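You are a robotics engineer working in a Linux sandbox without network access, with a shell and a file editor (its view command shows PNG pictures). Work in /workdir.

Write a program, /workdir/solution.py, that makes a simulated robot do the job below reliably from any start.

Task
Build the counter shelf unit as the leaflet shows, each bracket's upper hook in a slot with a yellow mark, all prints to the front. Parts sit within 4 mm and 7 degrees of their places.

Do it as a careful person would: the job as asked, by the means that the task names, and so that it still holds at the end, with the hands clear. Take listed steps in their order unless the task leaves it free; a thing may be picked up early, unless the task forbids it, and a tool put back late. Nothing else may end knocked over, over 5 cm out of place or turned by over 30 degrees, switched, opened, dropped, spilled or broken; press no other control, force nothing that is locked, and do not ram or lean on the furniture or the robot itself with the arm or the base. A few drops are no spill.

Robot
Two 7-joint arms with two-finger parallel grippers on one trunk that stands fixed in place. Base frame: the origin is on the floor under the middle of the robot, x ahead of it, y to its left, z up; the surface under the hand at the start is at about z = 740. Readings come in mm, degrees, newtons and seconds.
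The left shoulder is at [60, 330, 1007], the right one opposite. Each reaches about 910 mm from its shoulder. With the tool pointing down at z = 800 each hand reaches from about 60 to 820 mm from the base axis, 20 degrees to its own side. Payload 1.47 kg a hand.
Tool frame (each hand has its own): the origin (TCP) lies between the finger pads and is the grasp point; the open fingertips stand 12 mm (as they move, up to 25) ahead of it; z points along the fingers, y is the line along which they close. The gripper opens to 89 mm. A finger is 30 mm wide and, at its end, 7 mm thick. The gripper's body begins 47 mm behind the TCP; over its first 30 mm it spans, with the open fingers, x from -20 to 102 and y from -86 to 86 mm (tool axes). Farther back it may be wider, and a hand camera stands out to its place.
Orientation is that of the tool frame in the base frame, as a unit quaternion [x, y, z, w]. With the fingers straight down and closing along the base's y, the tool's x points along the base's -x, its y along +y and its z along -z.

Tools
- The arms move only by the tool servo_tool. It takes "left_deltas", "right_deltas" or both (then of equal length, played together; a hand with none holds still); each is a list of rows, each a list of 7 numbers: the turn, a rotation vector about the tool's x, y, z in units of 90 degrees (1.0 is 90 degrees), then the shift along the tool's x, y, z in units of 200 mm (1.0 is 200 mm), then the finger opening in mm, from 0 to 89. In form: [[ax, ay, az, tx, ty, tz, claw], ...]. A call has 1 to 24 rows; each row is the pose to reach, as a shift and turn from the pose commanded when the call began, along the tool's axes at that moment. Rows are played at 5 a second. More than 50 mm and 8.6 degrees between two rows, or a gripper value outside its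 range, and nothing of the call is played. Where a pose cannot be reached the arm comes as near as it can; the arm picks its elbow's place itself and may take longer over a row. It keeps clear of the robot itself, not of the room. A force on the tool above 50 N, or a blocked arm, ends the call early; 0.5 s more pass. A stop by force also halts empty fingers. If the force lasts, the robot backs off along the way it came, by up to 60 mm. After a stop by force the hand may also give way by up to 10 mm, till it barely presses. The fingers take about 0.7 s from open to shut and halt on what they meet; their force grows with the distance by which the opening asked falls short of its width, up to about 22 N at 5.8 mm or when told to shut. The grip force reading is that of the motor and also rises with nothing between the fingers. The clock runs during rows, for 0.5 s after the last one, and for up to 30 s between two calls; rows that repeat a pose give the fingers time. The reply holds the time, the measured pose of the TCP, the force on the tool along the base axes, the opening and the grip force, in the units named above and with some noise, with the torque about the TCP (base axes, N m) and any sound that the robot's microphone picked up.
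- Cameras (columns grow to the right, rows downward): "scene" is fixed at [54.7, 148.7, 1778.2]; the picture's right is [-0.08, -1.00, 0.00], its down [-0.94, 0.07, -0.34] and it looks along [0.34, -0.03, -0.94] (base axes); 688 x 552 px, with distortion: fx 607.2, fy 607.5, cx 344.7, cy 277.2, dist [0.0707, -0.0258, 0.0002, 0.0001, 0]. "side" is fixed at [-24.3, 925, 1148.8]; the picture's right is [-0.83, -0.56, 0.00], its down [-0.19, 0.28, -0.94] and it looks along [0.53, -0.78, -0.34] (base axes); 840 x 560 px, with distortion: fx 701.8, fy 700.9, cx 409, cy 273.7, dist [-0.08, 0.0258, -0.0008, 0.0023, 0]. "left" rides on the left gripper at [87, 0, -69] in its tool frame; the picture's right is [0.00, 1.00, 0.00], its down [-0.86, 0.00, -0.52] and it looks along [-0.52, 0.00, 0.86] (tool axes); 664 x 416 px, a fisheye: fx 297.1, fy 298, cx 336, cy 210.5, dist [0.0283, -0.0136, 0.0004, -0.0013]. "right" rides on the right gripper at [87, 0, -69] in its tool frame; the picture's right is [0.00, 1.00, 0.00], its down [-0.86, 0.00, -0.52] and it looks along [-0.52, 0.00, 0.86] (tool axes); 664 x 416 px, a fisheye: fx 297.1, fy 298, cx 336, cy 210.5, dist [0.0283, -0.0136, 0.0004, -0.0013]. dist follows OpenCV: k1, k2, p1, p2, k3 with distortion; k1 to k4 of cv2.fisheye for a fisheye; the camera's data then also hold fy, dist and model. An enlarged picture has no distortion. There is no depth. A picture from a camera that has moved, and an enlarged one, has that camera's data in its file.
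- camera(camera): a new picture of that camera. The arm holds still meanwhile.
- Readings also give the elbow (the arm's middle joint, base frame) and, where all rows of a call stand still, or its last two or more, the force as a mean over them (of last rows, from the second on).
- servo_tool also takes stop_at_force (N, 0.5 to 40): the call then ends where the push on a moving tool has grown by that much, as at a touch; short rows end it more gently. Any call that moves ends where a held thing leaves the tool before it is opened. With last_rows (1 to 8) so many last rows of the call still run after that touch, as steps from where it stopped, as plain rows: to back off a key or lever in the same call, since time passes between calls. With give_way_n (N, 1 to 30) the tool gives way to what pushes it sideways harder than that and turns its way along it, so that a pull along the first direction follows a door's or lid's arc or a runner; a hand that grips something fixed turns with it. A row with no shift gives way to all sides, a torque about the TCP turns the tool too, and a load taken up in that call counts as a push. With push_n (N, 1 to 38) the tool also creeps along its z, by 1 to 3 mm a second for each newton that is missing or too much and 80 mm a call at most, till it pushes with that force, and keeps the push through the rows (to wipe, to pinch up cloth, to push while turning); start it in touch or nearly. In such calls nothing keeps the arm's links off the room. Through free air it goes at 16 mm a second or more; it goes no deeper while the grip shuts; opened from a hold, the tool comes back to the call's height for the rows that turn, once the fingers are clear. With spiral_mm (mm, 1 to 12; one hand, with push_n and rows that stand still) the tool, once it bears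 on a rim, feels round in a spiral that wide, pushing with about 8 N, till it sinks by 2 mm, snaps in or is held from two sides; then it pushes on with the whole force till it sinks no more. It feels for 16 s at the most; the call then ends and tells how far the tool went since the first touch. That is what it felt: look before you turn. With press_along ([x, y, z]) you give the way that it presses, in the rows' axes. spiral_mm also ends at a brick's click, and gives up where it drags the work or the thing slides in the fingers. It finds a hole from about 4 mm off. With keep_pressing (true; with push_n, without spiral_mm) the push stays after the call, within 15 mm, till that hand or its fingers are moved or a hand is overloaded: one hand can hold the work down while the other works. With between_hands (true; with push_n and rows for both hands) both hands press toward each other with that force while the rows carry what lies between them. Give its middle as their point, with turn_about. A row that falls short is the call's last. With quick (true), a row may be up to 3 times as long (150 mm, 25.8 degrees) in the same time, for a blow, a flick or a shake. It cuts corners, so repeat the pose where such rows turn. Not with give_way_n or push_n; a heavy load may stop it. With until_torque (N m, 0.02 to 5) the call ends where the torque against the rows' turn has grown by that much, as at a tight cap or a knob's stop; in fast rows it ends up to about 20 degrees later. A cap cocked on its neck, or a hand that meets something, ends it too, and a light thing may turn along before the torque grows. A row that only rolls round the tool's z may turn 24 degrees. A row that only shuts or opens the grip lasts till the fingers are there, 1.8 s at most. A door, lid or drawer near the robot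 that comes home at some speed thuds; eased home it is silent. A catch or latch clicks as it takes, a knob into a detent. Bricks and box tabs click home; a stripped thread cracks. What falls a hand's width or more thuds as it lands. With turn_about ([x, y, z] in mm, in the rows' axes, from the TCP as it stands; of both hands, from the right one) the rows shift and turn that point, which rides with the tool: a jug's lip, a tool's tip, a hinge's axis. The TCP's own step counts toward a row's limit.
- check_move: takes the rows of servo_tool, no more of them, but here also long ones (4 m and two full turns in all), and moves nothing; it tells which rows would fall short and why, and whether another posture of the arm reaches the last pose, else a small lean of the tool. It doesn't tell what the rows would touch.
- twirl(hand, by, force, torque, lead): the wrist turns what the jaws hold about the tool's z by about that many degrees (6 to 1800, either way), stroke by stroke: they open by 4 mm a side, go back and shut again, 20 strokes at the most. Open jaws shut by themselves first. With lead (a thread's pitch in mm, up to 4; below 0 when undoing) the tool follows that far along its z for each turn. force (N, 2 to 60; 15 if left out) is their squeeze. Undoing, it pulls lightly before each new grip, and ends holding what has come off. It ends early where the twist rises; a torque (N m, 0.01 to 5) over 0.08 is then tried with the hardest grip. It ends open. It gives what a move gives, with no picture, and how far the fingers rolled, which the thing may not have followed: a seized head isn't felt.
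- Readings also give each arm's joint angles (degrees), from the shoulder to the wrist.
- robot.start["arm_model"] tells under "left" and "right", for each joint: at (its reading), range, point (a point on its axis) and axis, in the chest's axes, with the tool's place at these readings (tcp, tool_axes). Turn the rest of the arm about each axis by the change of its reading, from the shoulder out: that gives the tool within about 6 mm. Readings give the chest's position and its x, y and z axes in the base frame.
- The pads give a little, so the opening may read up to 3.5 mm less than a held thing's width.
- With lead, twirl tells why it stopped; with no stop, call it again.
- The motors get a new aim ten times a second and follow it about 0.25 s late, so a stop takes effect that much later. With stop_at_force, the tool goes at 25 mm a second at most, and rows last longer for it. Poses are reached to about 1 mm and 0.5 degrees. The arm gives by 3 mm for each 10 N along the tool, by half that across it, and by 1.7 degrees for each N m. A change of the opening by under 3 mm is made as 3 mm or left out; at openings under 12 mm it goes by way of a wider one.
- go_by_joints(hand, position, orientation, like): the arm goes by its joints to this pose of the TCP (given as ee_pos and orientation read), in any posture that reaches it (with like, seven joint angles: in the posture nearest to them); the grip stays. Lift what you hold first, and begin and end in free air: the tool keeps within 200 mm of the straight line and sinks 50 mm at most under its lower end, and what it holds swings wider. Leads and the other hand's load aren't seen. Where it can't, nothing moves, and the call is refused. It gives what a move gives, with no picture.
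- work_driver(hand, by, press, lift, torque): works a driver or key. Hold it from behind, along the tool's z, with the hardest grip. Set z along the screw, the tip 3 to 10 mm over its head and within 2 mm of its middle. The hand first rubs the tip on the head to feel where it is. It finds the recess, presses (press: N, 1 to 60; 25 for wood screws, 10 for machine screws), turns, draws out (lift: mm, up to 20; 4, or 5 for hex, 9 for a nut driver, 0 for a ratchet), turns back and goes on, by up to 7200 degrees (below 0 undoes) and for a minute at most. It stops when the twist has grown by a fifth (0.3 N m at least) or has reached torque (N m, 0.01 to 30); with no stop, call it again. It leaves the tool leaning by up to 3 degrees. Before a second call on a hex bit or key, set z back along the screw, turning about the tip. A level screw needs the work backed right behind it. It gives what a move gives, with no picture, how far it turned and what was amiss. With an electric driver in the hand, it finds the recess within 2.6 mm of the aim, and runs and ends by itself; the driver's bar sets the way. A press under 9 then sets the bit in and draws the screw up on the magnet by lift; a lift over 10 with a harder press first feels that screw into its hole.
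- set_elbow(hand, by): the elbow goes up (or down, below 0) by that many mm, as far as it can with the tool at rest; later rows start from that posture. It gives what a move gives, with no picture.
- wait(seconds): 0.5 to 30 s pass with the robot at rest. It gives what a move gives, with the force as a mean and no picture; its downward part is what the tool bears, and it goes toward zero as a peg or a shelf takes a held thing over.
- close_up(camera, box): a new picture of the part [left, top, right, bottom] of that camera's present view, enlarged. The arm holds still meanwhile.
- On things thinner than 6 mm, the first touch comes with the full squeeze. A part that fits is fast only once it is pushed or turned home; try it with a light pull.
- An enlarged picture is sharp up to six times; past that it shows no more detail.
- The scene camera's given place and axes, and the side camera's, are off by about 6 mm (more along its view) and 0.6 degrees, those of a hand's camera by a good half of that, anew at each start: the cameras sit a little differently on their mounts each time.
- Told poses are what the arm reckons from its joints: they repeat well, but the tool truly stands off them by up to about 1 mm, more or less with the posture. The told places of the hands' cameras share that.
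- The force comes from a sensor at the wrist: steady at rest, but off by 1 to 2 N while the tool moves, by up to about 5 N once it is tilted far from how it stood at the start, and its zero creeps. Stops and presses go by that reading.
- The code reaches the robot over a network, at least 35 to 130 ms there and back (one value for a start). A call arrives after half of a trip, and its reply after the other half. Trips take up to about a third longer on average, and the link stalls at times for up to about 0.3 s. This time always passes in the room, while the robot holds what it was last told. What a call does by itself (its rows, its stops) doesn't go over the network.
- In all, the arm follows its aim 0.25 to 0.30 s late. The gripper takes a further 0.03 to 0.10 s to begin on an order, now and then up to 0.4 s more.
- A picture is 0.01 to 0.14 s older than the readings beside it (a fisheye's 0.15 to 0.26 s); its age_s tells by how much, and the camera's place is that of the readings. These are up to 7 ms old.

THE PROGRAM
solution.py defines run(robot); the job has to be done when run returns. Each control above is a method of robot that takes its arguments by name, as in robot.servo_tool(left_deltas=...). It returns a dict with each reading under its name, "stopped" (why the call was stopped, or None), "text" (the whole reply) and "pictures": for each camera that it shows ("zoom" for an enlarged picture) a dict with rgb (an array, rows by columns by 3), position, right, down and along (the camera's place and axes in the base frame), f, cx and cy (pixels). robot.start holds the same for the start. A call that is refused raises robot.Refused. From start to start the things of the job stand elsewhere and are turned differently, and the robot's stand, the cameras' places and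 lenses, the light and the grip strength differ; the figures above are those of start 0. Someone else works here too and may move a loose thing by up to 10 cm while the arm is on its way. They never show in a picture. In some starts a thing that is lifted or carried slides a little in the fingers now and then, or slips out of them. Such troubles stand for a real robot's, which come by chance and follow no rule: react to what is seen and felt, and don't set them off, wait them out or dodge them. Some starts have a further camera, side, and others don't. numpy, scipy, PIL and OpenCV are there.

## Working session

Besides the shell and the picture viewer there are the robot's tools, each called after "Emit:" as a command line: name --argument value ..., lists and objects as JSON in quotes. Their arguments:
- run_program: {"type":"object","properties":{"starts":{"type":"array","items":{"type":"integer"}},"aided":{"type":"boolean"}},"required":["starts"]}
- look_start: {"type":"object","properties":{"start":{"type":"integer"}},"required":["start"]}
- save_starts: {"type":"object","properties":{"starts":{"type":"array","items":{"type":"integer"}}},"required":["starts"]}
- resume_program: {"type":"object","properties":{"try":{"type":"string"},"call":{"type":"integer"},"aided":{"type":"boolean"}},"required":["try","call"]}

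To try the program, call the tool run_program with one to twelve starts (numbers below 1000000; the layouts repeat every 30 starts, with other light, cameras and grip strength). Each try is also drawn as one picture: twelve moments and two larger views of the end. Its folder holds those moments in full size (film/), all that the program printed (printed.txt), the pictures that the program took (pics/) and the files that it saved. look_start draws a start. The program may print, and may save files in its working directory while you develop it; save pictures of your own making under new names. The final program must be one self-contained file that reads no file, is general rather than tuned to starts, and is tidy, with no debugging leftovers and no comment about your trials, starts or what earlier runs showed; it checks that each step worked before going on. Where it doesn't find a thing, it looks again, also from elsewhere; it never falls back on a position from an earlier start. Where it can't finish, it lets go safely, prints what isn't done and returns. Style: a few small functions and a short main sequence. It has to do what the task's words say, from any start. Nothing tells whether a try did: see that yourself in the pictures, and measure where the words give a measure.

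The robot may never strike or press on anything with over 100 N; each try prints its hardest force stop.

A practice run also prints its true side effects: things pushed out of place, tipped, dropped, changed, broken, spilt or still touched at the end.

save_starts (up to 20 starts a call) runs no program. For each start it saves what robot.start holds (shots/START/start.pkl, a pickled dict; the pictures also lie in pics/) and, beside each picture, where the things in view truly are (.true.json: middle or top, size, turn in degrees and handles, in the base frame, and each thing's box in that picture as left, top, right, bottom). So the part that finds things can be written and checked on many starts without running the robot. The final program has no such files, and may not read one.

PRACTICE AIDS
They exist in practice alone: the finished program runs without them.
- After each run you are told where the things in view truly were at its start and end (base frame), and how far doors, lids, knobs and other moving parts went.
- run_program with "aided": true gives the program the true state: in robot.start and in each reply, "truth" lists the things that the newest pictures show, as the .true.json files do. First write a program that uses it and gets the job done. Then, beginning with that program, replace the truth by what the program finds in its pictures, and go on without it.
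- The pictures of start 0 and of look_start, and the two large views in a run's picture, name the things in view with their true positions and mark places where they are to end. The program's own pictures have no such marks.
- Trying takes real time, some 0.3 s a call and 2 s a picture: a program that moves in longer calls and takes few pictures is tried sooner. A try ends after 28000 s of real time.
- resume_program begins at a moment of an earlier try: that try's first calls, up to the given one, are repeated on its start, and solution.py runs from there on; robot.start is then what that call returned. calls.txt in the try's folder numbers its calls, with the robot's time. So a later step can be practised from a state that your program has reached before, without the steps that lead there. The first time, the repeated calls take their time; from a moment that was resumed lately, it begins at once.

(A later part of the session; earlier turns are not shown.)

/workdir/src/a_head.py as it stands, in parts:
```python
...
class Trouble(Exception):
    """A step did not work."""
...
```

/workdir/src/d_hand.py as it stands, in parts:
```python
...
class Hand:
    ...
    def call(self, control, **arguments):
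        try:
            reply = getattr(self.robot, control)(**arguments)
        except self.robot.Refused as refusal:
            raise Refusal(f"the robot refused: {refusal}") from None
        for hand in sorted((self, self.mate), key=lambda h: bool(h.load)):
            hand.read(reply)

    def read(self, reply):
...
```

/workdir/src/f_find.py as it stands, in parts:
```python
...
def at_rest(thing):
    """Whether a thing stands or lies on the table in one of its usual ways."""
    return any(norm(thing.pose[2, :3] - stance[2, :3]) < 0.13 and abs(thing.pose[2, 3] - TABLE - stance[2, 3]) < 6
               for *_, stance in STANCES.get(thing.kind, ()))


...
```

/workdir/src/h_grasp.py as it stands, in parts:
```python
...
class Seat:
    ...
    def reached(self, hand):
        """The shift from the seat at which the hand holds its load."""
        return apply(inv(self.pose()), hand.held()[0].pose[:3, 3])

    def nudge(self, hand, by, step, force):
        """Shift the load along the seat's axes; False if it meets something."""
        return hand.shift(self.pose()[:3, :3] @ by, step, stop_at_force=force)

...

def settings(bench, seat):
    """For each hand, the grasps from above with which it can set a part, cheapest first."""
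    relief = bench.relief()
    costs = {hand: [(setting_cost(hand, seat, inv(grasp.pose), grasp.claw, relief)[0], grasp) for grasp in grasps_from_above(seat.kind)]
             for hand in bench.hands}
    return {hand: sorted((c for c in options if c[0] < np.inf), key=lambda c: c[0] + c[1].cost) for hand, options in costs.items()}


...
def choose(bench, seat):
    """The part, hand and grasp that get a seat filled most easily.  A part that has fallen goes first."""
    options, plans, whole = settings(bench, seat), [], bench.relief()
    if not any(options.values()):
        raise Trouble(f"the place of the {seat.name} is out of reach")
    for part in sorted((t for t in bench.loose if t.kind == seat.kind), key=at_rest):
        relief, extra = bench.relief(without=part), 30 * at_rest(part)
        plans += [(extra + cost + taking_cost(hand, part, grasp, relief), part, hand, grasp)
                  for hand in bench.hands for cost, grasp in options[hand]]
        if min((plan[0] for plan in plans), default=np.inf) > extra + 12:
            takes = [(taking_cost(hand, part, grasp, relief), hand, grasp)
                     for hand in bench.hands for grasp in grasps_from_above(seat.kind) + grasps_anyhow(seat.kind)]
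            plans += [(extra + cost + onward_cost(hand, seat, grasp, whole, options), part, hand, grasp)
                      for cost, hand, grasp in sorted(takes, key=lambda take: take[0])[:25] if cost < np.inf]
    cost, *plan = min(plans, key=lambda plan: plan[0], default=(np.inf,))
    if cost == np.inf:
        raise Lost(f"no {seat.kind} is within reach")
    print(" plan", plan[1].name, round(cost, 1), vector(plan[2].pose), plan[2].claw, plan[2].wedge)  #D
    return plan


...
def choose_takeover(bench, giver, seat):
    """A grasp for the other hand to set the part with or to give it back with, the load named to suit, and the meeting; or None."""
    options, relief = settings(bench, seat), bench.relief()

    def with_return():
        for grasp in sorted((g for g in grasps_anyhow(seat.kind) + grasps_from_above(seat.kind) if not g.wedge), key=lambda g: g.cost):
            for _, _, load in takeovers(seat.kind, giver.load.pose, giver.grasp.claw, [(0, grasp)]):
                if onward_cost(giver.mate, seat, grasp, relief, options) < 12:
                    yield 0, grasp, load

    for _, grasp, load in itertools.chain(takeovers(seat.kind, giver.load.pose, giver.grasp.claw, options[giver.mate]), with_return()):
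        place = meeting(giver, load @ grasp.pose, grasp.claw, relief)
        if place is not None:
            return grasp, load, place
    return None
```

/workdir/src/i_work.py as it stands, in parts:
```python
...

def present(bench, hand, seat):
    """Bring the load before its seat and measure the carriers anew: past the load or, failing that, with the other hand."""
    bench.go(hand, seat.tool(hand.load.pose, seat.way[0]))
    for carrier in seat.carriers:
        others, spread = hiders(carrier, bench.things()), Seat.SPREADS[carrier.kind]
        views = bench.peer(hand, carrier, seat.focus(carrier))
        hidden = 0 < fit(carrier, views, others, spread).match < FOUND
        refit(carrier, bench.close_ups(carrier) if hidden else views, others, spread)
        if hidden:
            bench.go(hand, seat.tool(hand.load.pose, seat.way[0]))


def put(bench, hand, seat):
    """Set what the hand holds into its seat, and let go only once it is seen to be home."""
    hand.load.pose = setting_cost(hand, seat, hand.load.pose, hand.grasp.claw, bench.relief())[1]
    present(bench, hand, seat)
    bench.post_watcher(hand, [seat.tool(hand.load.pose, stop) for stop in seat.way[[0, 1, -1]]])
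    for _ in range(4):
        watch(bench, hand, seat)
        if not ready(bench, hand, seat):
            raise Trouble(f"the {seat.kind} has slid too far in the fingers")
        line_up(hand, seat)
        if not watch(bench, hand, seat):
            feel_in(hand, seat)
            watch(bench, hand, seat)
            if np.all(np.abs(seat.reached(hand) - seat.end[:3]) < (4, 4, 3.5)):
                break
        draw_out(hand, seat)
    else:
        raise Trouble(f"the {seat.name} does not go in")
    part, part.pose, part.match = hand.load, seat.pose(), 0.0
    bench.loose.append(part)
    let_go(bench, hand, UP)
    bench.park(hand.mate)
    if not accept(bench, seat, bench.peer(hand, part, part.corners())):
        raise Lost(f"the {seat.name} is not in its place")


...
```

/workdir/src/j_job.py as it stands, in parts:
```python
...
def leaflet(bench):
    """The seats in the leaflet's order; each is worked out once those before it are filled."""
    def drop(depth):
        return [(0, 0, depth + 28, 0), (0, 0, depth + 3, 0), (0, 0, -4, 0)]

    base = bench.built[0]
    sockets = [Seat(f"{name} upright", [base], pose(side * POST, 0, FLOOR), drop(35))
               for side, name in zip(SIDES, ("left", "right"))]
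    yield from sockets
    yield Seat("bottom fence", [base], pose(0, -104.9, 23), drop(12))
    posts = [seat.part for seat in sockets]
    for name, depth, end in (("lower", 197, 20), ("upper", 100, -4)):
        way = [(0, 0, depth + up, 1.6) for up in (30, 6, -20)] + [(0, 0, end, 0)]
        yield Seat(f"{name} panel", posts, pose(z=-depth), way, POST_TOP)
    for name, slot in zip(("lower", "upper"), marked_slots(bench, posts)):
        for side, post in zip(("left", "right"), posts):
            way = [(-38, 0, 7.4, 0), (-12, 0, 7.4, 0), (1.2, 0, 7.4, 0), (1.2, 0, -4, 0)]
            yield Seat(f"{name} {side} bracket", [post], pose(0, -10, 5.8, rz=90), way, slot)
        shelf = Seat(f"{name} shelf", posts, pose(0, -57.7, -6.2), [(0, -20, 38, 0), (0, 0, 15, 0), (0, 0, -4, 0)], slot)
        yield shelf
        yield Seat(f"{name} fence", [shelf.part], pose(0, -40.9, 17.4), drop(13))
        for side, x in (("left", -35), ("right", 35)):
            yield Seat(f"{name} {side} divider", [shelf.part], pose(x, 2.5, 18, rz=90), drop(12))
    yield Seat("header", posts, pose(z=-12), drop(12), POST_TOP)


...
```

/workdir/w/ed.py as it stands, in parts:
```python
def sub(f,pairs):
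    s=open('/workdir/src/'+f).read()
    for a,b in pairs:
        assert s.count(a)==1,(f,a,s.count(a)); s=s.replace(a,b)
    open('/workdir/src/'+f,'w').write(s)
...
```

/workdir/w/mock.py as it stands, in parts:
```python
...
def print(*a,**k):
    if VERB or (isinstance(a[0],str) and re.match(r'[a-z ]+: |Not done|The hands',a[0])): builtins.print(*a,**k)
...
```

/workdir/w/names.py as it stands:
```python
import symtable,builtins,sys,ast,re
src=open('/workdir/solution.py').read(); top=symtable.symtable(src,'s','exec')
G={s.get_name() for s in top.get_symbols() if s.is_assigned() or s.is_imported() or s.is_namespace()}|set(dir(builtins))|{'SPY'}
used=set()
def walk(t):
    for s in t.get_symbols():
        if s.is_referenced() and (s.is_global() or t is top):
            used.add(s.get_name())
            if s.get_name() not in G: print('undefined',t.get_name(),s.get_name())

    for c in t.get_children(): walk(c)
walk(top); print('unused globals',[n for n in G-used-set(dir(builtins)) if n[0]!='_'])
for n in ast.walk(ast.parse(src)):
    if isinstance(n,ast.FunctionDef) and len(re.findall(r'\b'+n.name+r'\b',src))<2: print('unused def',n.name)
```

```bash
cd /workdir && cat > /tmp/br.py <<'E'
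import re,glob,sys
import numpy as np
for f in sorted(glob.glob('runs/0[34][0-9]_start*/log.txt')):
    run=int(f[5:8])
    if run not in (39,40): continue
    txt=open(f).read()
    for m in re.finditer(r'== (\w+ \w+ bracket) call.*?(?=\n== |\Z)',txt,re.S):
        s=m.group(0)
        plan=re.findall(r' plan (\w+) \S+ \[(.*?)\]',s)
        f1=re.findall(r'felt \[ *1.2 +0. +7.4 +0. *\] at \[(.*?)\]',s)
        f2=re.findall(r'felt \[ *1.2 +0. +-4. +0. *\] at \[(.*?)\]',s)
        held=re.findall(r'fit held bracket (\S+) \[(.*?)\]',s)
        seat=re.findall(r'fit seated bracket (\S+) \[(.*?)\]',s)
        def v(x): return np.array(x.split(),float).round(1).tolist()
        print(f[5:17],m.group(1)[:8],'g',v(plan[-1][1])[0],v(plan[-1][1])[4] if plan else None,'in',len(f1),v(f1[-1]) if f1 else None,'dn',len(f2),v(f2[0]) if f2 else None,v(f2[-1]) if len(f2)>1 else '','held',v(held[-1][1])[0:3:2] if held else None,'seat',(v(seat[0][1])[0:5:2]) if seat else None)
E
python3 /tmp/br.py | sed 's/, /,/g'
```

```text
039_start201 lower le g -62.6 145.0 in 1 [0.1,0.4,6.8] dn 6 [-0.1,-0.3,6.4] [-1.3,0.5,0.1] held [0.7,-0.2] seat [-0.9,-0.0,-1.2]
039_start201 lower ri g -64.4 170.0 in 1 [0.6,0.2,7.4] dn 3 [0.4,0.6,4.6] [-0.8,0.9,-2.3] held [0.3,1.3] seat [-0.9,-0.2,-1.3]
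039_start201 upper le g -56.7 -0.0 in 1 [0.2,-0.3,7.7] dn 1 [-0.0,-0.2,0.5]  held [-0.2,-0.3] seat [-0.6,-3.8,-0.5]
039_start201 upper ri g -27.2 -0.0 in 1 [0.8,-0.1,7.4] dn 1 [0.6,0.5,-0.0]  held [-0.7,-0.3] seat [-1.2,-2.2,-0.6]
039_start203 lower le g -56.7 160.0 in 1 [0.6,0.2,7.2] dn 3 [0.4,0.7,6.9] [0.1,1.0,0.7] held [-0.3,0.3] seat [-0.8,-0.7,-1.0]
039_start203 lower ri g -54.6 165.0 in 1 [0.3,-0.5,7.5] dn 1 [0.1,-0.0,0.2]  held [-0.2,-0.1] seat [-1.2,-3.6,-0.4]
039_start203 upper le g -48.0 0.0 in 1 [0.9,-0.1,6.9] dn 1 [1.0,-0.4,0.8]  held [-1.1,-0.0] seat [-0.6,0.5,-1.1]
039_start203 upper ri g -50.2 -0.0 in 1 [0.9,-0.0,6.6] dn 1 [0.8,0.3,1.4]  held [-1.1,-1.1] seat [-0.6,0.1,-1.0]
039_start205 lower le g -64.4 -0.0 in 2 [0.3,-0.0,7.3] dn 9 [0.6,0.4,6.4] [0.4,0.2,1.0] held [-0.4,-0.0] seat [-1.0,1.7,-0.5]
039_start205 lower ri g -62.2 175.0 in 1 [0.4,-0.2,7.3] dn 1 [0.4,0.3,0.6]  held [-0.1,-0.2] seat [0.7,4.8,1.6]
039_start205 upper le g -102.1 -0.0 in 0 None dn 0 None  held None seat [-0.3,3.4,1.6]
039_start210 lower le g -54.6 165.0 in 1 [0.5,-0.7,6.8] dn 8 [0.6,-0.2,5.6] [-0.7,-1.3,-0.5] held [-0.4,-0.2] seat [0.2,0.9,0.7]
039_start210 lower ri g -64.4 170.0 in 6 [0.9,-0.2,7.5] dn 27 [-0.1,-0.4,6.3] [-0.2,0.5,-0.5] held [-0.1,0.1] seat [-1.6,0.5,-1.1]
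039_start210 upper le g -48.0 180.0 in 1 [0.5,-0.4,7.0] dn 1 [0.7,-0.6,-0.2]  held [-0.9,0.0] seat [-0.7,-0.0,-1.6]
039_start210 upper ri g -45.8 0.0 in 1 [0.7,0.1,7.4] dn 1 [0.9,-0.1,-0.1]  held [-1.1,-0.1] seat [-0.7,-0.1,-1.2]
039_start211 lower le g -62.6 -0.0 in 4 [0.4,-0.3,6.7] dn 19 [0.3,0.6,5.9] [-0.5,1.0,-0.5] held [0.4,0.0] seat [-0.7,-1.1,-1.0]
039_start211 lower ri g -64.4 140.0 in 2 [0.4,-0.0,7.4] dn 16 [0.2,0.6,6.4] [-0.1,-0.8,0.5] held [-0.3,0.7] seat [-1.6,-0.0,-1.3]
039_start211 upper le g -45.8 -175.0 in 1 [0.9,-0.5,7.6] dn 1 [0.9,-0.1,0.2]  held [-1.0,-0.3] seat [-0.8,0.5,-1.3]
039_start211 upper ri g -43.6 -170.0 in 0 None dn 0 None  held None seat [-0.7,0.4,0.1]
039_start213 lower le g -54.6 165.0 in 3 [-0.7,-0.4,7.3] dn 11 [0.8,-0.1,6.5] [-2.0,0.1,-0.8] held [0.8,-0.2] seat [-0.9,-0.1,-1.0]
039_start213 lower ri g -58.8 155.0 in 2 [-0.3,-0.8,7.2] dn 9 [-0.1,-0.6,6.6] [-0.2,-1.5,2.1] held [-0.1,-0.2] seat [-2.3,0.5,-1.3]
039_start213 upper le g -48.0 180.0 in 1 [0.8,-1.1,7.5] dn 1 [1.4,-0.4,-0.3]  held [-1.3,0.4] seat [-1.2,0.4,-1.3]
039_start213 upper ri g -64.4 -0.0 in 1 [0.4,0.2,7.6] dn 1 [0.7,-0.2,0.2]  held [-0.8,-0.0] seat [-0.6,0.2,-1.0]
039_start219 lower le g -56.7 160.0 in 1 [0.6,-0.0,7.9] dn 1 [0.6,0.2,-0.6]  held [-0.6,1.8] seat [-0.9,-0.3,-1.3]
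039_start219 lower ri g -64.4 170.0 in 1 [0.5,0.2,7.6] dn 3 [0.2,0.3,6.0] [-0.1,0.1,-0.1] held [0.0,-0.1] seat [-1.7,0.1,-1.4]
039_start219 upper le g -45.8 0.0 in 1 [1.1,-0.1,6.7] dn 8 [1.5,-0.3,6.2] [0.3,-1.4,0.1] held [0.5,0.3] seat [-0.6,0.1,-1.3]
039_start219 upper ri g -45.8 0.0 in 1 [0.6,0.4,7.1] dn 1 [1.0,0.1,0.4]  held [-1.0,0.1] seat [-0.8,-0.4,-1.3]
039_start224 lower le g -56.7 160.0 in 1 [0.8,0.1,7.3] dn 3 [0.6,0.5,6.1] [-0.4,1.5,0.0] held [0.0,-0.1] seat [-0.1,-0.4,-1.0]
039_start224 lower ri g -64.4 170.0 in 1 [0.2,0.6,7.3] dn 6 [0.1,0.6,6.4] [-1.0,1.5,0.2] held [0.5,0.0] seat [-1.4,0.2,-1.1]
039_start224 upper le g -48.0 180.0 in 1 [0.7,-0.6,7.1] dn 1 [1.4,-0.4,0.5]  held [-1.0,-0.5] seat [-0.9,0.4,-1.5]
039_start224 upper ri g -48.0 180.0 in 1 [0.6,0.8,7.4] dn 1 [1.4,-0.1,0.1]  held [-1.1,0.1] seat [-0.6,-0.0,-1.4]
039_start227 lower le g -87.5 180.0 in 1 [0.6,-0.4,7.8] dn 8 [1.2,0.4,4.7] [0.3,-0.0,-1.8] held [0.4,1.9] seat [-0.0,2.0,0.7]
039_start227 lower ri g -64.4 170.0 in 3 [0.8,-0.3,7.3] dn 11 [0.8,-0.4,5.8] [0.2,0.6,-1.1] held [-1.0,0.5] seat [-0.9,-0.2,-1.2]
039_start227 upper le g -45.8 0.0 in 1 [-0.0,-0.1,7.6] dn 1 [0.6,-0.4,0.5]  held [-0.8,-0.2] seat [-0.3,0.3,-1.2]
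039_start227 upper ri g -45.8 0.0 in 1 [1.3,-0.2,7.7] dn 3 [1.4,0.1,6.4] [0.9,0.2,0.2] held [-0.8,-0.1] seat [-0.8,-0.4,-1.1]
040_start240 lower le g -54.6 165.0 in 1 [0.2,0.0,7.0] dn 8 [0.3,-0.5,6.1] [-0.5,-1.4,0.2] held [0.5,0.8] seat [-1.2,-0.1,-0.9]
040_start240 lower ri g -64.4 170.0 in 2 [0.4,-0.7,6.4] dn 2 [0.4,-0.1,3.9] [0.5,-1.1,3.4] held [-1.3,-0.7] seat [-0.3,1.9,-1.2]
040_start241 lower le g -62.6 -0.0 in 1 [0.0,0.0,7.3] dn 1 [0.3,0.2,-0.9]  held [-0.2,0.9] seat [-1.0,0.0,-0.6]
040_start241 lower ri g -64.4 -0.0 in 1 [0.1,0.0,7.5] dn 8 [-0.0,0.8,6.5] [-1.8,0.6,0.4] held [1.4,0.5] seat [-2.0,0.3,-1.0]
040_start241 upper le g -45.8 -175.0 in 1 [-0.2,0.4,7.2] dn 1 [0.5,0.4,0.6]  held [-0.3,-0.8] seat [-1.1,0.4,-1.6]
040_start241 upper ri g -43.6 -170.0 in 1 [1.1,-0.1,8.1] dn 1 [0.7,0.3,0.7]  held [-0.9,-0.6] seat [-1.0,0.5,-1.4]
040_start242 lower le g -62.2 175.0 in 7 [-0.4,-0.1,6.4] dn 27 [0.9,0.2,4.9] [-1.2,0.0,-1.4] held [0.6,0.2] seat [-1.6,0.2,-1.6]
040_start242 lower ri g -56.7 160.0 in 1 [-0.2,-0.5,7.3] dn 6 [-0.2,-0.2,6.6] [-1.2,1.2,0.5] held [0.5,-0.7] seat [-1.5,-0.3,-1.1]
040_start242 upper le g -45.8 0.0 in 1 [0.6,0.1,7.4] dn 1 [1.4,0.1,-0.0]  held [-1.5,0.4] seat [-0.4,-0.0,-1.2]
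040_start242 upper ri g -38.2 175.0 in 1 [0.8,-0.2,7.3] dn 1 [1.2,-0.3,-0.0]  held [-1.3,0.2] seat [-0.8,0.3,-1.3]
040_start243 lower le g -54.6 165.0 in 1 [0.0,0.1,7.8] dn 3 [-0.1,-0.4,6.3] [-0.6,0.1,0.3] held [0.0,-0.6] seat [-1.2,-0.1,-1.2]
040_start243 lower ri g -64.4 -0.0 in 4 [0.4,0.1,7.2] dn 19 [0.2,0.2,6.2] [-1.0,-0.9,0.1] held [0.4,-0.2] seat [-1.4,0.5,-0.7]
040_start243 upper le g -48.0 180.0 in 1 [0.4,0.2,8.0] dn 1 [0.6,-0.0,-0.2]  held [-0.5,0.3] seat [-0.8,0.3,-1.3]
040_start243 upper ri g -64.4 -0.0 in 1 [0.3,-0.5,7.6] dn 1 [0.4,-0.3,0.0]  held [-0.5,0.1] seat [-0.6,-0.3,-1.2]
040_start244 lower le g -54.6 165.0 in 1 [0.1,-0.0,7.4] dn 6 [0.0,0.5,6.0] [-0.6,1.5,-0.2] held [0.8,1.6] seat [-1.7,-0.1,-0.9]
040_start244 lower ri g -64.4 170.0 in 1 [0.3,0.4,7.8] dn 5 [-0.0,-0.2,5.8] [-0.6,-1.1,-0.2] held [0.2,1.0] seat [-1.2,-0.6,-1.2]
040_start244 upper le g -45.8 0.0 in 1 [1.0,-0.1,7.6] dn 1 [0.8,-0.0,0.7]  held [-0.9,-2.1] seat [-0.2,-0.0,-1.1]
040_start244 upper ri g -48.0 0.0 in 1 [0.7,0.1,7.6] dn 1 [1.3,0.1,-0.0]  held [-0.8,0.0] seat [-0.6,-0.7,-0.9]
040_start245 lower le g -62.6 145.0 in 1 [0.9,0.5,7.6] dn 3 [1.0,0.3,6.1] [0.2,0.8,-0.3] held [-0.3,0.2] seat [-0.9,-0.1,-1.0]
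040_start245 lower ri g -64.4 170.0 in 1 [0.3,-0.2,7.1] dn 3 [0.2,0.6,5.9] [-0.3,0.8,-0.0] held [0.2,-0.6] seat [-1.6,-0.5,-1.2]
040_start245 upper le g -48.0 0.0 in 1 [1.0,-0.3,7.5] dn 1 [1.4,-0.2,-0.3]  held [-1.3,0.3] seat [-0.1,0.3,-1.3]
040_start245 upper ri g -48.0 180.0 in 1 [0.9,0.3,7.8] dn 1 [0.8,0.1,0.9]  held [-0.7,-0.8] seat [-1.1,0.5,-1.3]
040_start246 lower le g -62.2 175.0 in 3 [0.5,-0.1,6.9] dn 14 [0.5,0.1,5.9] [-0.1,1.0,0.1] held [-0.1,-0.4] seat [-1.1,-0.5,-1.3]
040_start246 lower ri g -15.1 -0.0 in 3 [1.0,0.1,8.2] dn 14 [0.9,-0.1,6.2] [-0.3,0.6,-0.5] held [-0.1,0.3] seat [-1.5,0.1,-0.9]
040_start246 upper le g -45.8 0.0 in 1 [0.8,-0.4,7.8] dn 1 [1.2,-0.1,0.4]  held [-1.0,-0.0] seat [-0.4,-0.2,-1.2]
040_start246 upper ri g -52.4 -0.0 in 1 [0.7,0.1,7.4] dn 1 [1.1,-0.2,1.1]  held [-0.8,-0.9] seat [-0.6,0.2,-1.0]
040_start247 lower le g -64.4 170.0 in 1 [0.4,0.2,7.1] dn 1 [0.2,-0.1,-1.5]  held [-0.5,-0.3] seat [-1.9,0.4,-1.5]
040_start247 lower ri g -64.4 -0.0 in 2 [0.9,-0.3,7.5] dn 3 [0.2,-0.4,5.3] [-0.4,-0.7,-0.9] held [-0.1,0.3] seat [-1.5,1.2,-0.4]
040_start247 upper le g -48.0 180.0 in 1 [1.5,0.2,7.4] dn 1 [1.7,0.0,0.1]  held [-1.1,-0.0] seat [-0.6,-0.6,-1.5]
040_start247 upper ri g -43.6 0.0 in 1 [0.4,0.3,6.9] dn 1 [0.7,-0.1,0.3]  held [-1.0,-0.2] seat [-1.1,-0.1,-1.1]
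040_start248 lower le g -54.6 165.0 in 2 [-0.3,1.0,7.0] dn 16 [0.7,0.5,6.4] [-1.5,0.2,1.2] held [1.0,-1.1] seat [-1.0,0.2,-0.8]
040_start248 lower ri g -54.6 165.0 in 1 [0.3,-0.4,7.5] dn 8 [0.2,-0.7,6.1] [-0.8,-1.9,0.1] held [-0.0,-0.1] seat [-1.2,0.4,-1.3]
040_start248 upper le g -45.8 0.0 in 1 [1.1,-0.8,7.8] dn 3 [1.4,-0.5,6.3] [0.6,-0.7,-0.0] held [0.2,0.4] seat [0.4,0.4,-1.0]
040_start248 upper ri g -48.0 180.0 in 1 [1.3,0.1,7.8] dn 1 [1.1,0.2,-0.5]  held [-0.9,0.7] seat [-0.7,-0.1,-1.4]
040_start249 lower le g -56.7 160.0 in 1 [0.4,0.1,7.5] dn 3 [0.2,0.1,7.2] [-0.2,0.2,1.1] held [0.2,0.5] seat [-1.4,0.3,-1.0]
040_start249 lower ri g -64.4 170.0 in 3 [0.1,-0.0,7.1] dn 16 [0.4,-0.2,6.1] [-1.2,-1.0,-0.7] held [0.7,1.0] seat [-1.1,-0.5,-1.4]
040_start249 upper le g -45.8 0.0 in 1 [1.1,0.1,6.9] dn 1 [1.2,-0.0,0.6]  held [-1.1,-0.4] seat [-0.1,-0.2,-1.2]
040_start249 upper ri g -45.8 0.0 in 1 [1.1,0.4,7.5] dn 1 [1.3,0.5,-0.1]  held [-1.2,0.8] seat [-0.7,0.2,-1.2]
040_start250 lower le g -54.6 165.0 in 1 [0.5,0.0,7.5] dn 3 [0.3,0.0,6.4] [-0.2,0.9,0.0] held [0.1,-0.0] seat [-1.5,-0.1,-1.2]
040_start250 lower ri g -64.4 170.0 in 1 [0.5,0.0,7.7] dn 8 [0.4,-0.3,6.8] [-0.5,-1.2,0.5] held [0.2,0.8] seat [-0.9,0.5,-1.0]
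040_start250 upper le g -45.8 -175.0 in 1 [1.4,0.1,6.9] dn 1 [1.6,0.1,0.4]  held [-1.7,-0.0] seat [-0.8,0.3,-1.3]
040_start250 upper ri g -48.0 180.0 in 1 [0.8,-0.3,6.4] dn 1 [0.9,0.0,0.8]  held [-0.7,-0.3] seat [-0.6,-0.1,-1.6]
```

```bash
cd /workdir && cat src/d_hand.py
```

```text
# ---------------------------------------------------------------- the hands

def tool_pose(position, camera_side, lean=0.0):
    """Fingers down, the camera toward a compass angle; lean swings the fingers toward the camera's side."""
    return pose(*position, rz=camera_side) @ pose(ry=-lean) @ pose(rx=180)


class Turn:
    """The way from one orientation to another: the fingers swing the short way as the tool spins, by whole turns more if asked."""

    def __init__(self, start, goal, turns=0):
        *_, z, w = Rotation.from_matrix(start[:3, :3].T @ goal[:3, :3]).as_quat()
        self.start, self.twist = start, wrapped(2 * np.degrees(np.arctan2(z, w))) + 360 * turns
        self.swing = vector(inv(start) @ goal @ pose(rz=-self.twist))[3:]
        self.angle = np.hypot(self.twist, norm(self.swing))

    def path(self, stops, step):
        """Poses along straight lines between stops, each a position and a share of the turn."""
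        rows = []
        for a, b in zip(stops, stops[1:]):
            count = int(max(norm(b[:3] - a[:3]) / step, abs(b[3] - a[3]) * self.angle / 7.5)) + 1
            rows += list(np.linspace(a, b, count + 1)[1:])
        rows = np.array(rows)
        turned = (Rotation.from_rotvec(rows[:, 3:] * self.swing, degrees=True)
                  * Rotation.from_rotvec(rows[:, 3:] * [0, 0, self.twist], degrees=True))
        path = np.tile(np.eye(4), (len(rows), 1, 1))
        path[:, :3, :3], path[:, :3, 3] = self.start[:3, :3] @ turned.as_matrix(), rows[:, :3]
        return path


def glide(start, goal, step=45.0, turns=0):
    return Turn(start, goal, turns).path([np.r_[start[:3, 3], 0], np.r_[goal[:3, 3], 1]], step)


class Hand:
    """One arm with its gripper and camera."""

    POSTURE = [15, -7, -52, 87, -6, 92, 2]      # the joints at home: out to the side and high up

    def __init__(self, robot, name):
        self.robot, self.name = robot, name
        self.side = 1 if name == "left" else -1
        self.chest, self.model = frame(robot.start["chest position"], robot.start["chest axes"]), robot.start["arm_model"][name]
        self.shoulder, self.lens = apply(self.chest, self.model["point"][0]), robot.start["pictures"][name]
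        self.mount, self.claw, self.load, self.grasp = np.zeros(6), 89.0, None, None
        self.home = self.reckon(self.POSTURE)
        self.mate, self.shunned = None, []
        self.read(robot.start)

    def call(self, control, **arguments):
        try:
            reply = getattr(self.robot, control)(**arguments)
        except self.robot.Refused as refusal:
            raise Refusal(f"the robot refused: {refusal}") from None
        for hand in sorted((self, self.mate), key=lambda h: bool(h.load)):
            hand.read(reply)

    def read(self, reply):
        reading = {key[len(self.name) + 1:]: value for key, value in reply.items() if key.startswith(self.name)}
        self.pose = frame(reading["ee_pos"], Rotation.from_quat(reading["orientation"]).as_matrix().T)
        self.force, self.opening = np.array(reading["force"]), reading["opening"]
        self.joints, self.elbow, self.stopped = reading["joint angles"], reading["elbow"], reply["stopped"]
        if self.load and self.opening < self.grasp.width / 2:
            kind, self.load = self.load.kind, None
            raise Lost(f"the {kind} slipped from the fingers")

    def reckon(self, joints):
        """The tool's pose at the given joint angles."""
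        place = self.chest
        for point, axis, angle in zip(self.model["point"], self.model["axis"], np.subtract(joints, self.model["at"])):
            place = place @ pose(*point, *np.multiply(axis, angle)) @ inv(pose(*point))
        return place @ frame(self.model["tcp"], self.model["tool_axes"])

    def posture(self, path):
        """For each pose, with the elbow up: wrist, elbow, stretch of the arm, and the wrist's bend, spin and roll."""
        path = np.reshape(path, (-1, 4, 4))
        along = path[:, :3, 2]
        heel = path[:, :3, 3] - 247 * along - self.shoulder
        forearm = unit(heel)
        for _ in range(3):
            out = unit(forearm - (forearm * along).sum(1, keepdims=True) * along)
            wrist = heel - 76 * out
            stretch, ahead = norm(wrist, axis=1, keepdims=True), unit(wrist)
            above = unit(UP - ahead[:, 2:] * ahead)
            slope = np.arccos(np.clip((stretch ** 2 + 351 ** 2 - 298 ** 2) / (2 * 351 * stretch), -1, 1))
            forearm = np.cos(slope + 0.22) * ahead - np.sin(slope + 0.22) * above
        elbow = wrist - 351 * (np.cos(slope) * ahead - np.sin(slope) * above)
        bend = np.degrees(np.arccos((forearm * along).sum(1).clip(-1, 1)))
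        spin = np.degrees(np.arctan2((out * path[:, :3, 1]).sum(1), (out * path[:, :3, 0]).sum(1)))
        roll = np.degrees(np.arccos((unit(np.cross(forearm, along)) * np.cross(above, ahead)).sum(1).clip(-1, 1)))
        return wrist + self.shoulder, elbow + self.shoulder, stretch[:, 0], bend, spin, roll

    def rows(self, path):
        steps = [vector(inv(self.pose) @ p) for p in path]
        for last, step in zip(steps, steps[1:]):
            if norm(step[3:] - last[3:]) > 180:
                step[3:] *= 1 - 360 / norm(step[3:])
        return {self.name + "_deltas": [[*(s[3:] / 90), *(s[:3] / 200), self.claw] for s in steps]}

    def can_follow(self, path):
        """Whether the arm, from the posture that it is in, would keep near a path."""
        with contextlib.suppress(self.robot.Refused):
            text = self.robot.check_move(**self.rows(path[::-1][::len(path) // 24 + 1][::-1]))["text"]
            if any(float(mm) >= 15 for mm in re.findall(r"short by ([\d.]+) mm", text)): print("   check", text[:150], self.joints)  #D
            return all(float(mm) < 15 for mm in re.findall(r"short by ([\d.]+) mm", text))
        return False

    def play(self, path, claw=None, **options):
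        """Go through the poses; False if the robot stopped or fell short."""
        self.claw = self.claw if claw is None else claw
        for first in range(0, len(path), 24):
            self.call("servo_tool", **self.rows(path[first:first + 24]), **options)
            short = vector(inv(self.pose) @ path[first:first + 24][-1])
            if self.stopped or norm(short[:3]) > 4 or norm(short[3:]) > 1:
                return False
        return True

    def move(self, goal, step=45.0, **options):
        return self.play(glide(self.pose, goal, step), **options)

    def shift(self, by, step=45.0, **options):
        return self.move(pose(*by) @ self.pose, step, **options)

    def pick_way(self, path):
        """Go through the poses one at a time, as long as the arm keeps near them."""
        for goal in path:
            arrived = self.move(goal)
            if self.stopped or norm((goal - self.pose)[:3, 3]) > 15:
                break
        return arrived

    def close_in(self, goal, point=(0, 0, 0), tolerance=0.3):
        """Correct the pose until a point in the tool's frame is where the goal puts it."""
        for attempt in range(7):
            off = apply(goal, point) - apply(self.pose, point)
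            if attempt < 2 and norm(vector(inv(goal) @ self.pose)[3:]) > 0.4:
                self.move(goal, 5, stop_at_force=15)
            elif norm(off) > tolerance:
                self.shift(off, 5, stop_at_force=15)
            else:
                break
            if self.stopped:
                raise Trouble("the hand has met something")
        if norm(apply(goal, point) - apply(self.pose, point)) > 3:
            raise Trouble("the arm cannot get there")

    def held(self):
        """What the hand holds, in the base frame."""
        return [Thing(self.load.kind, self.pose @ self.load.pose)] if self.load else []

    def points(self):
        """The skin of the hand and of what it holds, in the tool's frame."""
        if not self.load:
            return bare_hand(self.claw)
        return np.vstack([bare_hand(self.grasp.width), apply(self.load.pose, skin(self.load.shape.boxes))])

    def grip(self, claw):
        self.play([self.pose] * 2, claw)

    def raise_elbow(self):
        _, elbow, _, _, spin, _ = self.posture(self.pose)
        if elbow[0, 2] - self.elbow[2] > 35 and abs(spin[0]) < 155:
            self.call("set_elbow", hand=self.name, by=float(min(elbow[0, 2] - self.elbow[2], 400)))

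    def swing(self, joints):
        """Go to a posture by the joints, if the robot finds a way there."""
        goal = self.reckon(joints)
        with contextlib.suppress(Refusal):
            self.call("go_by_joints", hand=self.name, position=goal[:3, 3].tolist(),
                      orientation=Rotation.from_matrix(goal[:3, :3]).as_quat().tolist(), like=joints.tolist())

    def look(self, at=None):
        """A picture at rest: the whole view, or a close-up that takes in the given points."""
        self.call("wait", seconds=0.5)
        if at is None:
            picture = self.robot.camera(camera=self.name)["pictures"][self.name]
        else:
            size = np.array(self.lens["rgb"].shape[1::-1])
            spots = pixels(self.lens, apply(inv(self.pose @ CAMERA @ pose(*self.mount)), at))
            low, high = np.clip(spots.min(0) - 6, 0, size), np.clip(spots.max(0) + 6, 0, size)
            half = np.minimum(max(50, (high - low).max() / 2), size / 2)
            middle = np.clip((low + high) / 2, half, size - half)
            frame_box = [int(v) for v in (*(middle - half), *(middle + half))]
            picture = self.robot.close_up(camera=self.name, box=frame_box)["pictures"]["zoom"]
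        return self.view(self.pose, picture)

    def view(self, tool, picture=None):
        """The view from a pose, past the hand's own fingers and load and past the other hand."""
        blocks = [(tool, finger_boxes(self.opening))] + ([(tool @ self.load.pose, self.load.shape.boxes)] if self.load else [])
        blocks.append((self.mate.pose, np.vstack([BODY, finger_boxes(self.mate.opening)])))
        return View(picture or self.lens, self, tool, blocks)
```

```bash
cd /workdir && cat w/ed.py | head -30 && cat > /tmp/e1.py <<'E'
exec(open('/workdir/w/ed.py').read())
sub('j_job.py', [("way = [(-38, 0, 7.4, 0), (-12, 0, 7.4, 0), (1.2, 0, 7.4, 0), (1.2, 0, -4, 0)]",
 "way = [(-38, 0, 7.4, 1), (-12, 0, 7.4, 1), (1.6, 0, 7.4, 1), (1.6, 0, -4, 1)]       # tip up, so that the heel clears the slot")])
sub('i_work.py', [('''def present(bench, hand, seat):''','''def hooked(hand, seat):
    """Whether a bracket stands a light pull."""
    held = not seat.nudge(hand, (-7, 0, 0), 1.0, 3.5)
    print("  pulled", held, seat.reached(hand))  #D
    seat.nudge(hand, (-seat.reached(hand)[0], 0, 0), 1.5, 3.5)
    return held


def present(bench, hand, seat):'''),
("            if np.all(np.abs(seat.reached(hand) - seat.end[:3]) < (4, 4, 3.5)):\n",
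 "            if np.all(np.abs(seat.reached(hand) - seat.end[:3]) < (4, 4, 3.5)) and (seat.kind != \"bracket\" or hooked(hand, seat)):\n")])
sub('h_grasp.py', [('''def settings(bench, seat):
    """For each hand, the grasps from above with which it can set a part, cheapest first."""
    relief = bench.relief()
''','''def settings(bench, seat, relief):
    """For each hand, the grasps from above with which it can set a part, cheapest first."""
'''),
('''    options, plans, whole = settings(bench, seat), [], bench.relief()
    if not any(options.values()):
        raise Trouble(f"the place of the {seat.name} is out of reach")
    for part in sorted((t for t in bench.loose if t.kind == seat.kind), key=at_rest):
''','''    parts = sorted((t for t in bench.loose if t.kind == seat.kind), key=at_rest)
    whole = bench.relief(without=next((part for part in parts if not at_rest(part)), None))
    options, plans = settings(bench, seat, whole), []
    if not any(options.values()):
        raise Trouble(f"the place of the {seat.name} is out of reach")
    for part in parts:
'''),
('''    options, relief = settings(bench, seat), bench.relief()
''','''    relief = bench.relief()
    options = settings(bench, seat, relief)
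''')])
E
python3 /tmp/e1.py && grep -n "def at_rest" -A12 src/*.py && grep -rn "settings(" src w/*.py | grep -v "^src" ; python3 w/names.py; python3 w/res.py 40 240 lower_left_bracket - lower_shelf
```

```text
def sub(f,pairs):
    s=open('/workdir/src/'+f).read()
    for a,b in pairs:
        assert s.count(a)==1,(f,a,s.count(a)); s=s.replace(a,b)
    open('/workdir/src/'+f,'w').write(s)
def between(f,a,b,new):
    s=open('/workdir/src/'+f).read(); i=s.index(a); j=s.index(b,i) if b else len(s)
    open('/workdir/src/'+f,'w').write(s[:i]+new+s[j:])
src/f_find.py:112:def at_rest(thing):
src/f_find.py-113-    """Whether a thing stands or lies on the table in one of its usual ways."""
src/f_find.py-114-    return any(norm(thing.pose[2, :3] - stance[2, :3]) < 0.13 and abs(thing.pose[2, 3] - TABLE - stance[2, 3]) < 6
src/f_find.py-115-               for *_, stance in STANCES.get(thing.kind, ()))
src/f_find.py-116-
src/f_find.py-117-
src/f_find.py-118-def scope(thing, shift):
src/f_find.py-119-    """How far off a thing may be that lies anyhow, in its own axes."""
src/f_find.py-120-    size = np.diff(thing.shape.bounds, axis=0)[0]
src/f_find.py-121-    return np.r_[shift, shift, shift, np.minimum(np.degrees(2 * shift / np.sqrt(size @ size - size ** 2)), 3 * shift)]
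src/f_find.py-122-
src/f_find.py-123-
src/f_find.py-124-def leeway(thing, shift, turn):
unused globals []
unused def __getattr__
resume 040_start240 call 466
```

Emit:
resume_program --try "040_start240" --call 466

```text
start 240: the program ran to its end; ended at 988 s after 182 calls; force stops 0; side effects: none; picture: runs/041_start240/film.png
truly, at the start (base frame, mm): shelf base middle [544.0, 154.0, 761.0], turned 8.0 degrees; slotted upright middle [651.0, -86.0, 856.0], turned 101.0 degrees; back panel middle [418.0, -147.0, 794.0], turned -90.0 degrees; slotted upright middle [655.0, -214.0, 856.0], turned -4.0 degrees; back panel middle [473.0, -147.0, 794.0], turned -90.0 degrees; shelf bracket middle [303.0, 199.0, 765.0], turned -95.0 degrees; shelf divider middle [318.0, 230.0, 764.0], turned -5.0 degrees; shelf bracket middle [298.0, 137.0, 765.0], turned -95.0 degrees; shelf divider middle [313.0, 168.0, 764.0], turned -5.0 degrees; metal shelf middle [292.0, 381.0, 757.0], turned -94.0 degrees; price fence middle [322.0, -147.0, 761.0], turned -90.0 degrees; shelf bracket middle [293.0, 76.0, 765.0], turned -95.0 degrees; shelf divider middle [308.0, 106.0, 764.0], turned -5.0 degrees; shelf bracket middle [288.0, 14.0, 765.0], turned -95.0 degrees; shelf divider middle [303.0, 44.0, 764.0], turned -5.0 degrees; metal shelf middle [460.0, 406.0, 757.0], turned -91.0 degrees
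truly, at the end (base frame, mm): shelf base middle [544.0, 154.0, 761.0], turned 8.0 degrees; slotted upright middle [641.0, 216.0, 864.0], turned 8.0 degrees; back panel middle [538.0, 200.0, 928.0], turned -172.0 degrees; slotted upright middle [434.0, 186.0, 864.0], turned 8.0 degrees; back panel middle [536.0, 201.0, 831.0], turned 8.0 degrees; shelf bracket middle [303.0, 199.0, 765.0], turned -95.0 degrees; shelf divider middle [318.0, 230.0, 764.0], turned -5.0 degrees; shelf bracket middle [441.0, 137.0, 836.0], turned 8.0 degrees; shelf divider middle [313.0, 168.0, 764.0], turned -5.0 degrees; metal shelf middle [292.0, 381.0, 757.0], turned -94.0 degrees; price fence middle [552.0, 98.0, 778.0], turned 8.0 degrees; shelf bracket middle [293.0, 76.0, 765.0], turned -95.0 degrees; shelf divider middle [308.0, 106.0, 764.0], turned -5.0 degrees; shelf bracket middle [649.0, 167.0, 836.0], turned 8.0 degrees; shelf divider middle [303.0, 44.0, 764.0], turned -5.0 degrees; metal shelf middle [460.0, 406.0, 757.0], turned -91.0 degrees
```

```bash
cd /workdir && cut -c1-160 runs/041_start240/log.txt | grep -v "^ plan\|inspect"
```

```text
== lower left bracket call 466 t 0 cpu 1
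  fit  bracket 0.67 [-0.03 -0.01  0.01 -0.1   0.01 -0.03] v [0, 1]
  fit  bracket 0.71 [-0.55 -0.62  0.32 -0.17  0.03 -0.07] v [2, 3]
  fit  bracket 0.73 [-0.04  0.08 -0.06 -0.03 -0.12  0.02] v [4]
  gripped 2.9 [ 0.2 -0.1 -0.1] [ 0.21 -0.    0.13 -0.    0.27  0.  ]
  fit  upright 0.79 [ 0.83 -0.45  0.28  0.09 -0.21 -0.25] v [5, 6]
  fit ref upright 0.57 [-0.23 -0.1   0.05 -0.02 -0.   -0.  ] v [7]
  fit held bracket 0.59 [ 0.85 -0.    1.23 -0.   -0.01  0.  ] v [7]
   at [-11.93   0.27   7.27]
  fit ref upright 0.64 [-0.37  0.04 -0.36 -0.02 -0.   -0.  ] v [8]
  fit held bracket 0.64 [ 0.72 -0.    1.78 -0.   -0.01  0.  ] v [8]
  felt [-12.    0.    7.4   1. ] at [-11.28   0.28   9.03] [ 0.4 -0.2 -1. ]
  felt [-38.    0.    7.4   1. ] at [-38.45   0.38   9.64] [ 0.4  0.  -1.1]
  fit ref upright 0.57 [-0.29  0.12 -0.08 -0.02 -0.   -0.  ] v [9]
  fit held bracket 0.60 [ 0.18 -0.   -0.56 -0.    0.04  0.  ] v [9]
   at [-12.36  -0.17   7.63]
  fit ref upright 0.62 [-0.29  0.09 -0.07 -0.02 -0.   -0.  ] v [10]
  fit held bracket 0.66 [ 0.01 -0.   -0.26 -0.   -0.01  0.  ] v [10]
  felt [1.6 0.  7.4 1. ] at [ 0.35 -0.32  7.73] [ 0.3 -0.3 -0.9]
   [551] stop: stopped in row 9 (right hand): the force on the tool changed by as much as was a
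  felt [ 1.6  0.  -4.   1. ] at [ 0.44 -0.52  1.82] [ 0.4 -0.2  0.1]
  fit ref upright 0.59 [-0.17  0.58 -0.26 -0.02 -0.    0.  ] v [11]
  fit held bracket 0.64 [-0.19  0.   -0.46 -0.   -0.07  0.  ] v [11]
   [554] stop: stopped in row 5 (right hand): the force on the tool changed by as much as was a
  pulled True [-0.85 -0.52  1.6 ]
  fit seated bracket 0.78 [-1.92 -0.18 -0.02 -0.27 -1.03 -0.02] v [12, 13]
== lower right bracket call 568 t 872.2 cpu 8
  fit  bracket 0.68 [-0.01 -0.02  0.05 -0.01 -0.03 -0.02] v [14, 15]
  fit  bracket 0.73 [-0.58 -0.72 -0.14 -0.17 -0.08  0.11] v [16, 17]
  fit  bracket 0.75 [-0.03 -0.19 -0.05 -0.1  -0.1   0.02] v [18]
  gripped 2.9 [-0.1  0.2  0.1] [-0.27 -0.    0.14 -0.    0.25 -0.  ]
  fit  upright 0.74 [ 0.23  0.35 -0.14  0.12  0.16  0.22] v [19, 20]
  fit ref upright 0.68 [-1.06 -0.32 -1.92 -0.01 -0.   -0.  ] v [21]
  fit held bracket 0.67 [ 0.25  0.   -0.57  0.    0.34  0.  ] v [21]
   at [-11.41   0.38   7.9 ]
  fit ref upright 0.66 [-0.83 -0.36 -2.   -0.01 -0.    0.  ] v [22]
  fit held bracket 0.64 [ 0.11  0.   -1.09  0.    0.36  0.  ] v [22]
  felt [1.6 0.  7.4 1. ] at [ 0.11 -0.34  7.3 ] [-0.2 -0.5 -0.4]
   [632] stop: stopped in row 11 (left hand): the force on the tool changed by as much as was a
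  felt [ 1.6  0.  -4.   1. ] at [ 0.57 -0.08  0.9 ] [-0.1 -1.2  0.4]
  fit ref upright 0.48 [-0.96  0.89 -1.47 -0.   -0.    0.  ] v [23]
  fit held bracket 0.64 [-0.9   0.   -1.36  0.    0.39  0.  ] v [23]
   [635] stop: stopped in row 7 (left hand): the force on the tool changed by as much as was as
  pulled True [-1.54 -0.58 -0.5 ]
  fit seated bracket 0.76 [-1.41 -0.08 -0.19  0.29 -1.54  0.19] v [24, 25]
calls 648 sim 987.9 real 214 cpu 15
```

```bash
cd /workdir && sed -i 's/way = \[(-38, 0, 7.4, 1), (-12, 0, 7.4, 1), (1.6, 0, 7.4, 1), (1.6, 0, -4, 1)\]/way = [(-38, 0, 7.4, 1), (-11, 0, 7.4, 1), (2, 0, 7.4, 1), (2, 0, -4, 1)]/' src/j_job.py && grep -n "tip up" src/j_job.py && ls runs/040_start241 runs/040_start241/film | head -40
```

```text
31:            way = [(-38, 0, 7.4, 1), (-11, 0, 7.4, 1), (2, 0, 7.4, 1), (2, 0, -4, 1)]       # tip up, so that the heel clears the slot
runs/040_start241:
calls.txt
film
film.png
fits.pkl
log.txt
pics
printed.txt
solution.py
state_bottom_fence.pkl
state_header.pkl
state_left_upright.pkl
state_lower_fence.pkl
state_lower_left_bracket.pkl
state_lower_left_divider.pkl
state_lower_panel.pkl
state_lower_right_bracket.pkl
state_lower_right_divider.pkl
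state_lower_shelf.pkl
state_right_upright.pkl
state_upper_fence.pkl
state_upper_left_bracket.pkl
state_upper_left_divider.pkl
state_upper_panel.pkl
state_upper_right_bracket.pkl
state_upper_right_divider.pkl
state_upper_shelf.pkl
truth.pkl
views.pkl

runs/040_start241/film:
00_0s.png
01_50s.png
02_121s.png
03_226s.png
04_350s.png
05_592s.png
06_815s.png
07_1064s.png
08_1313s.png
```

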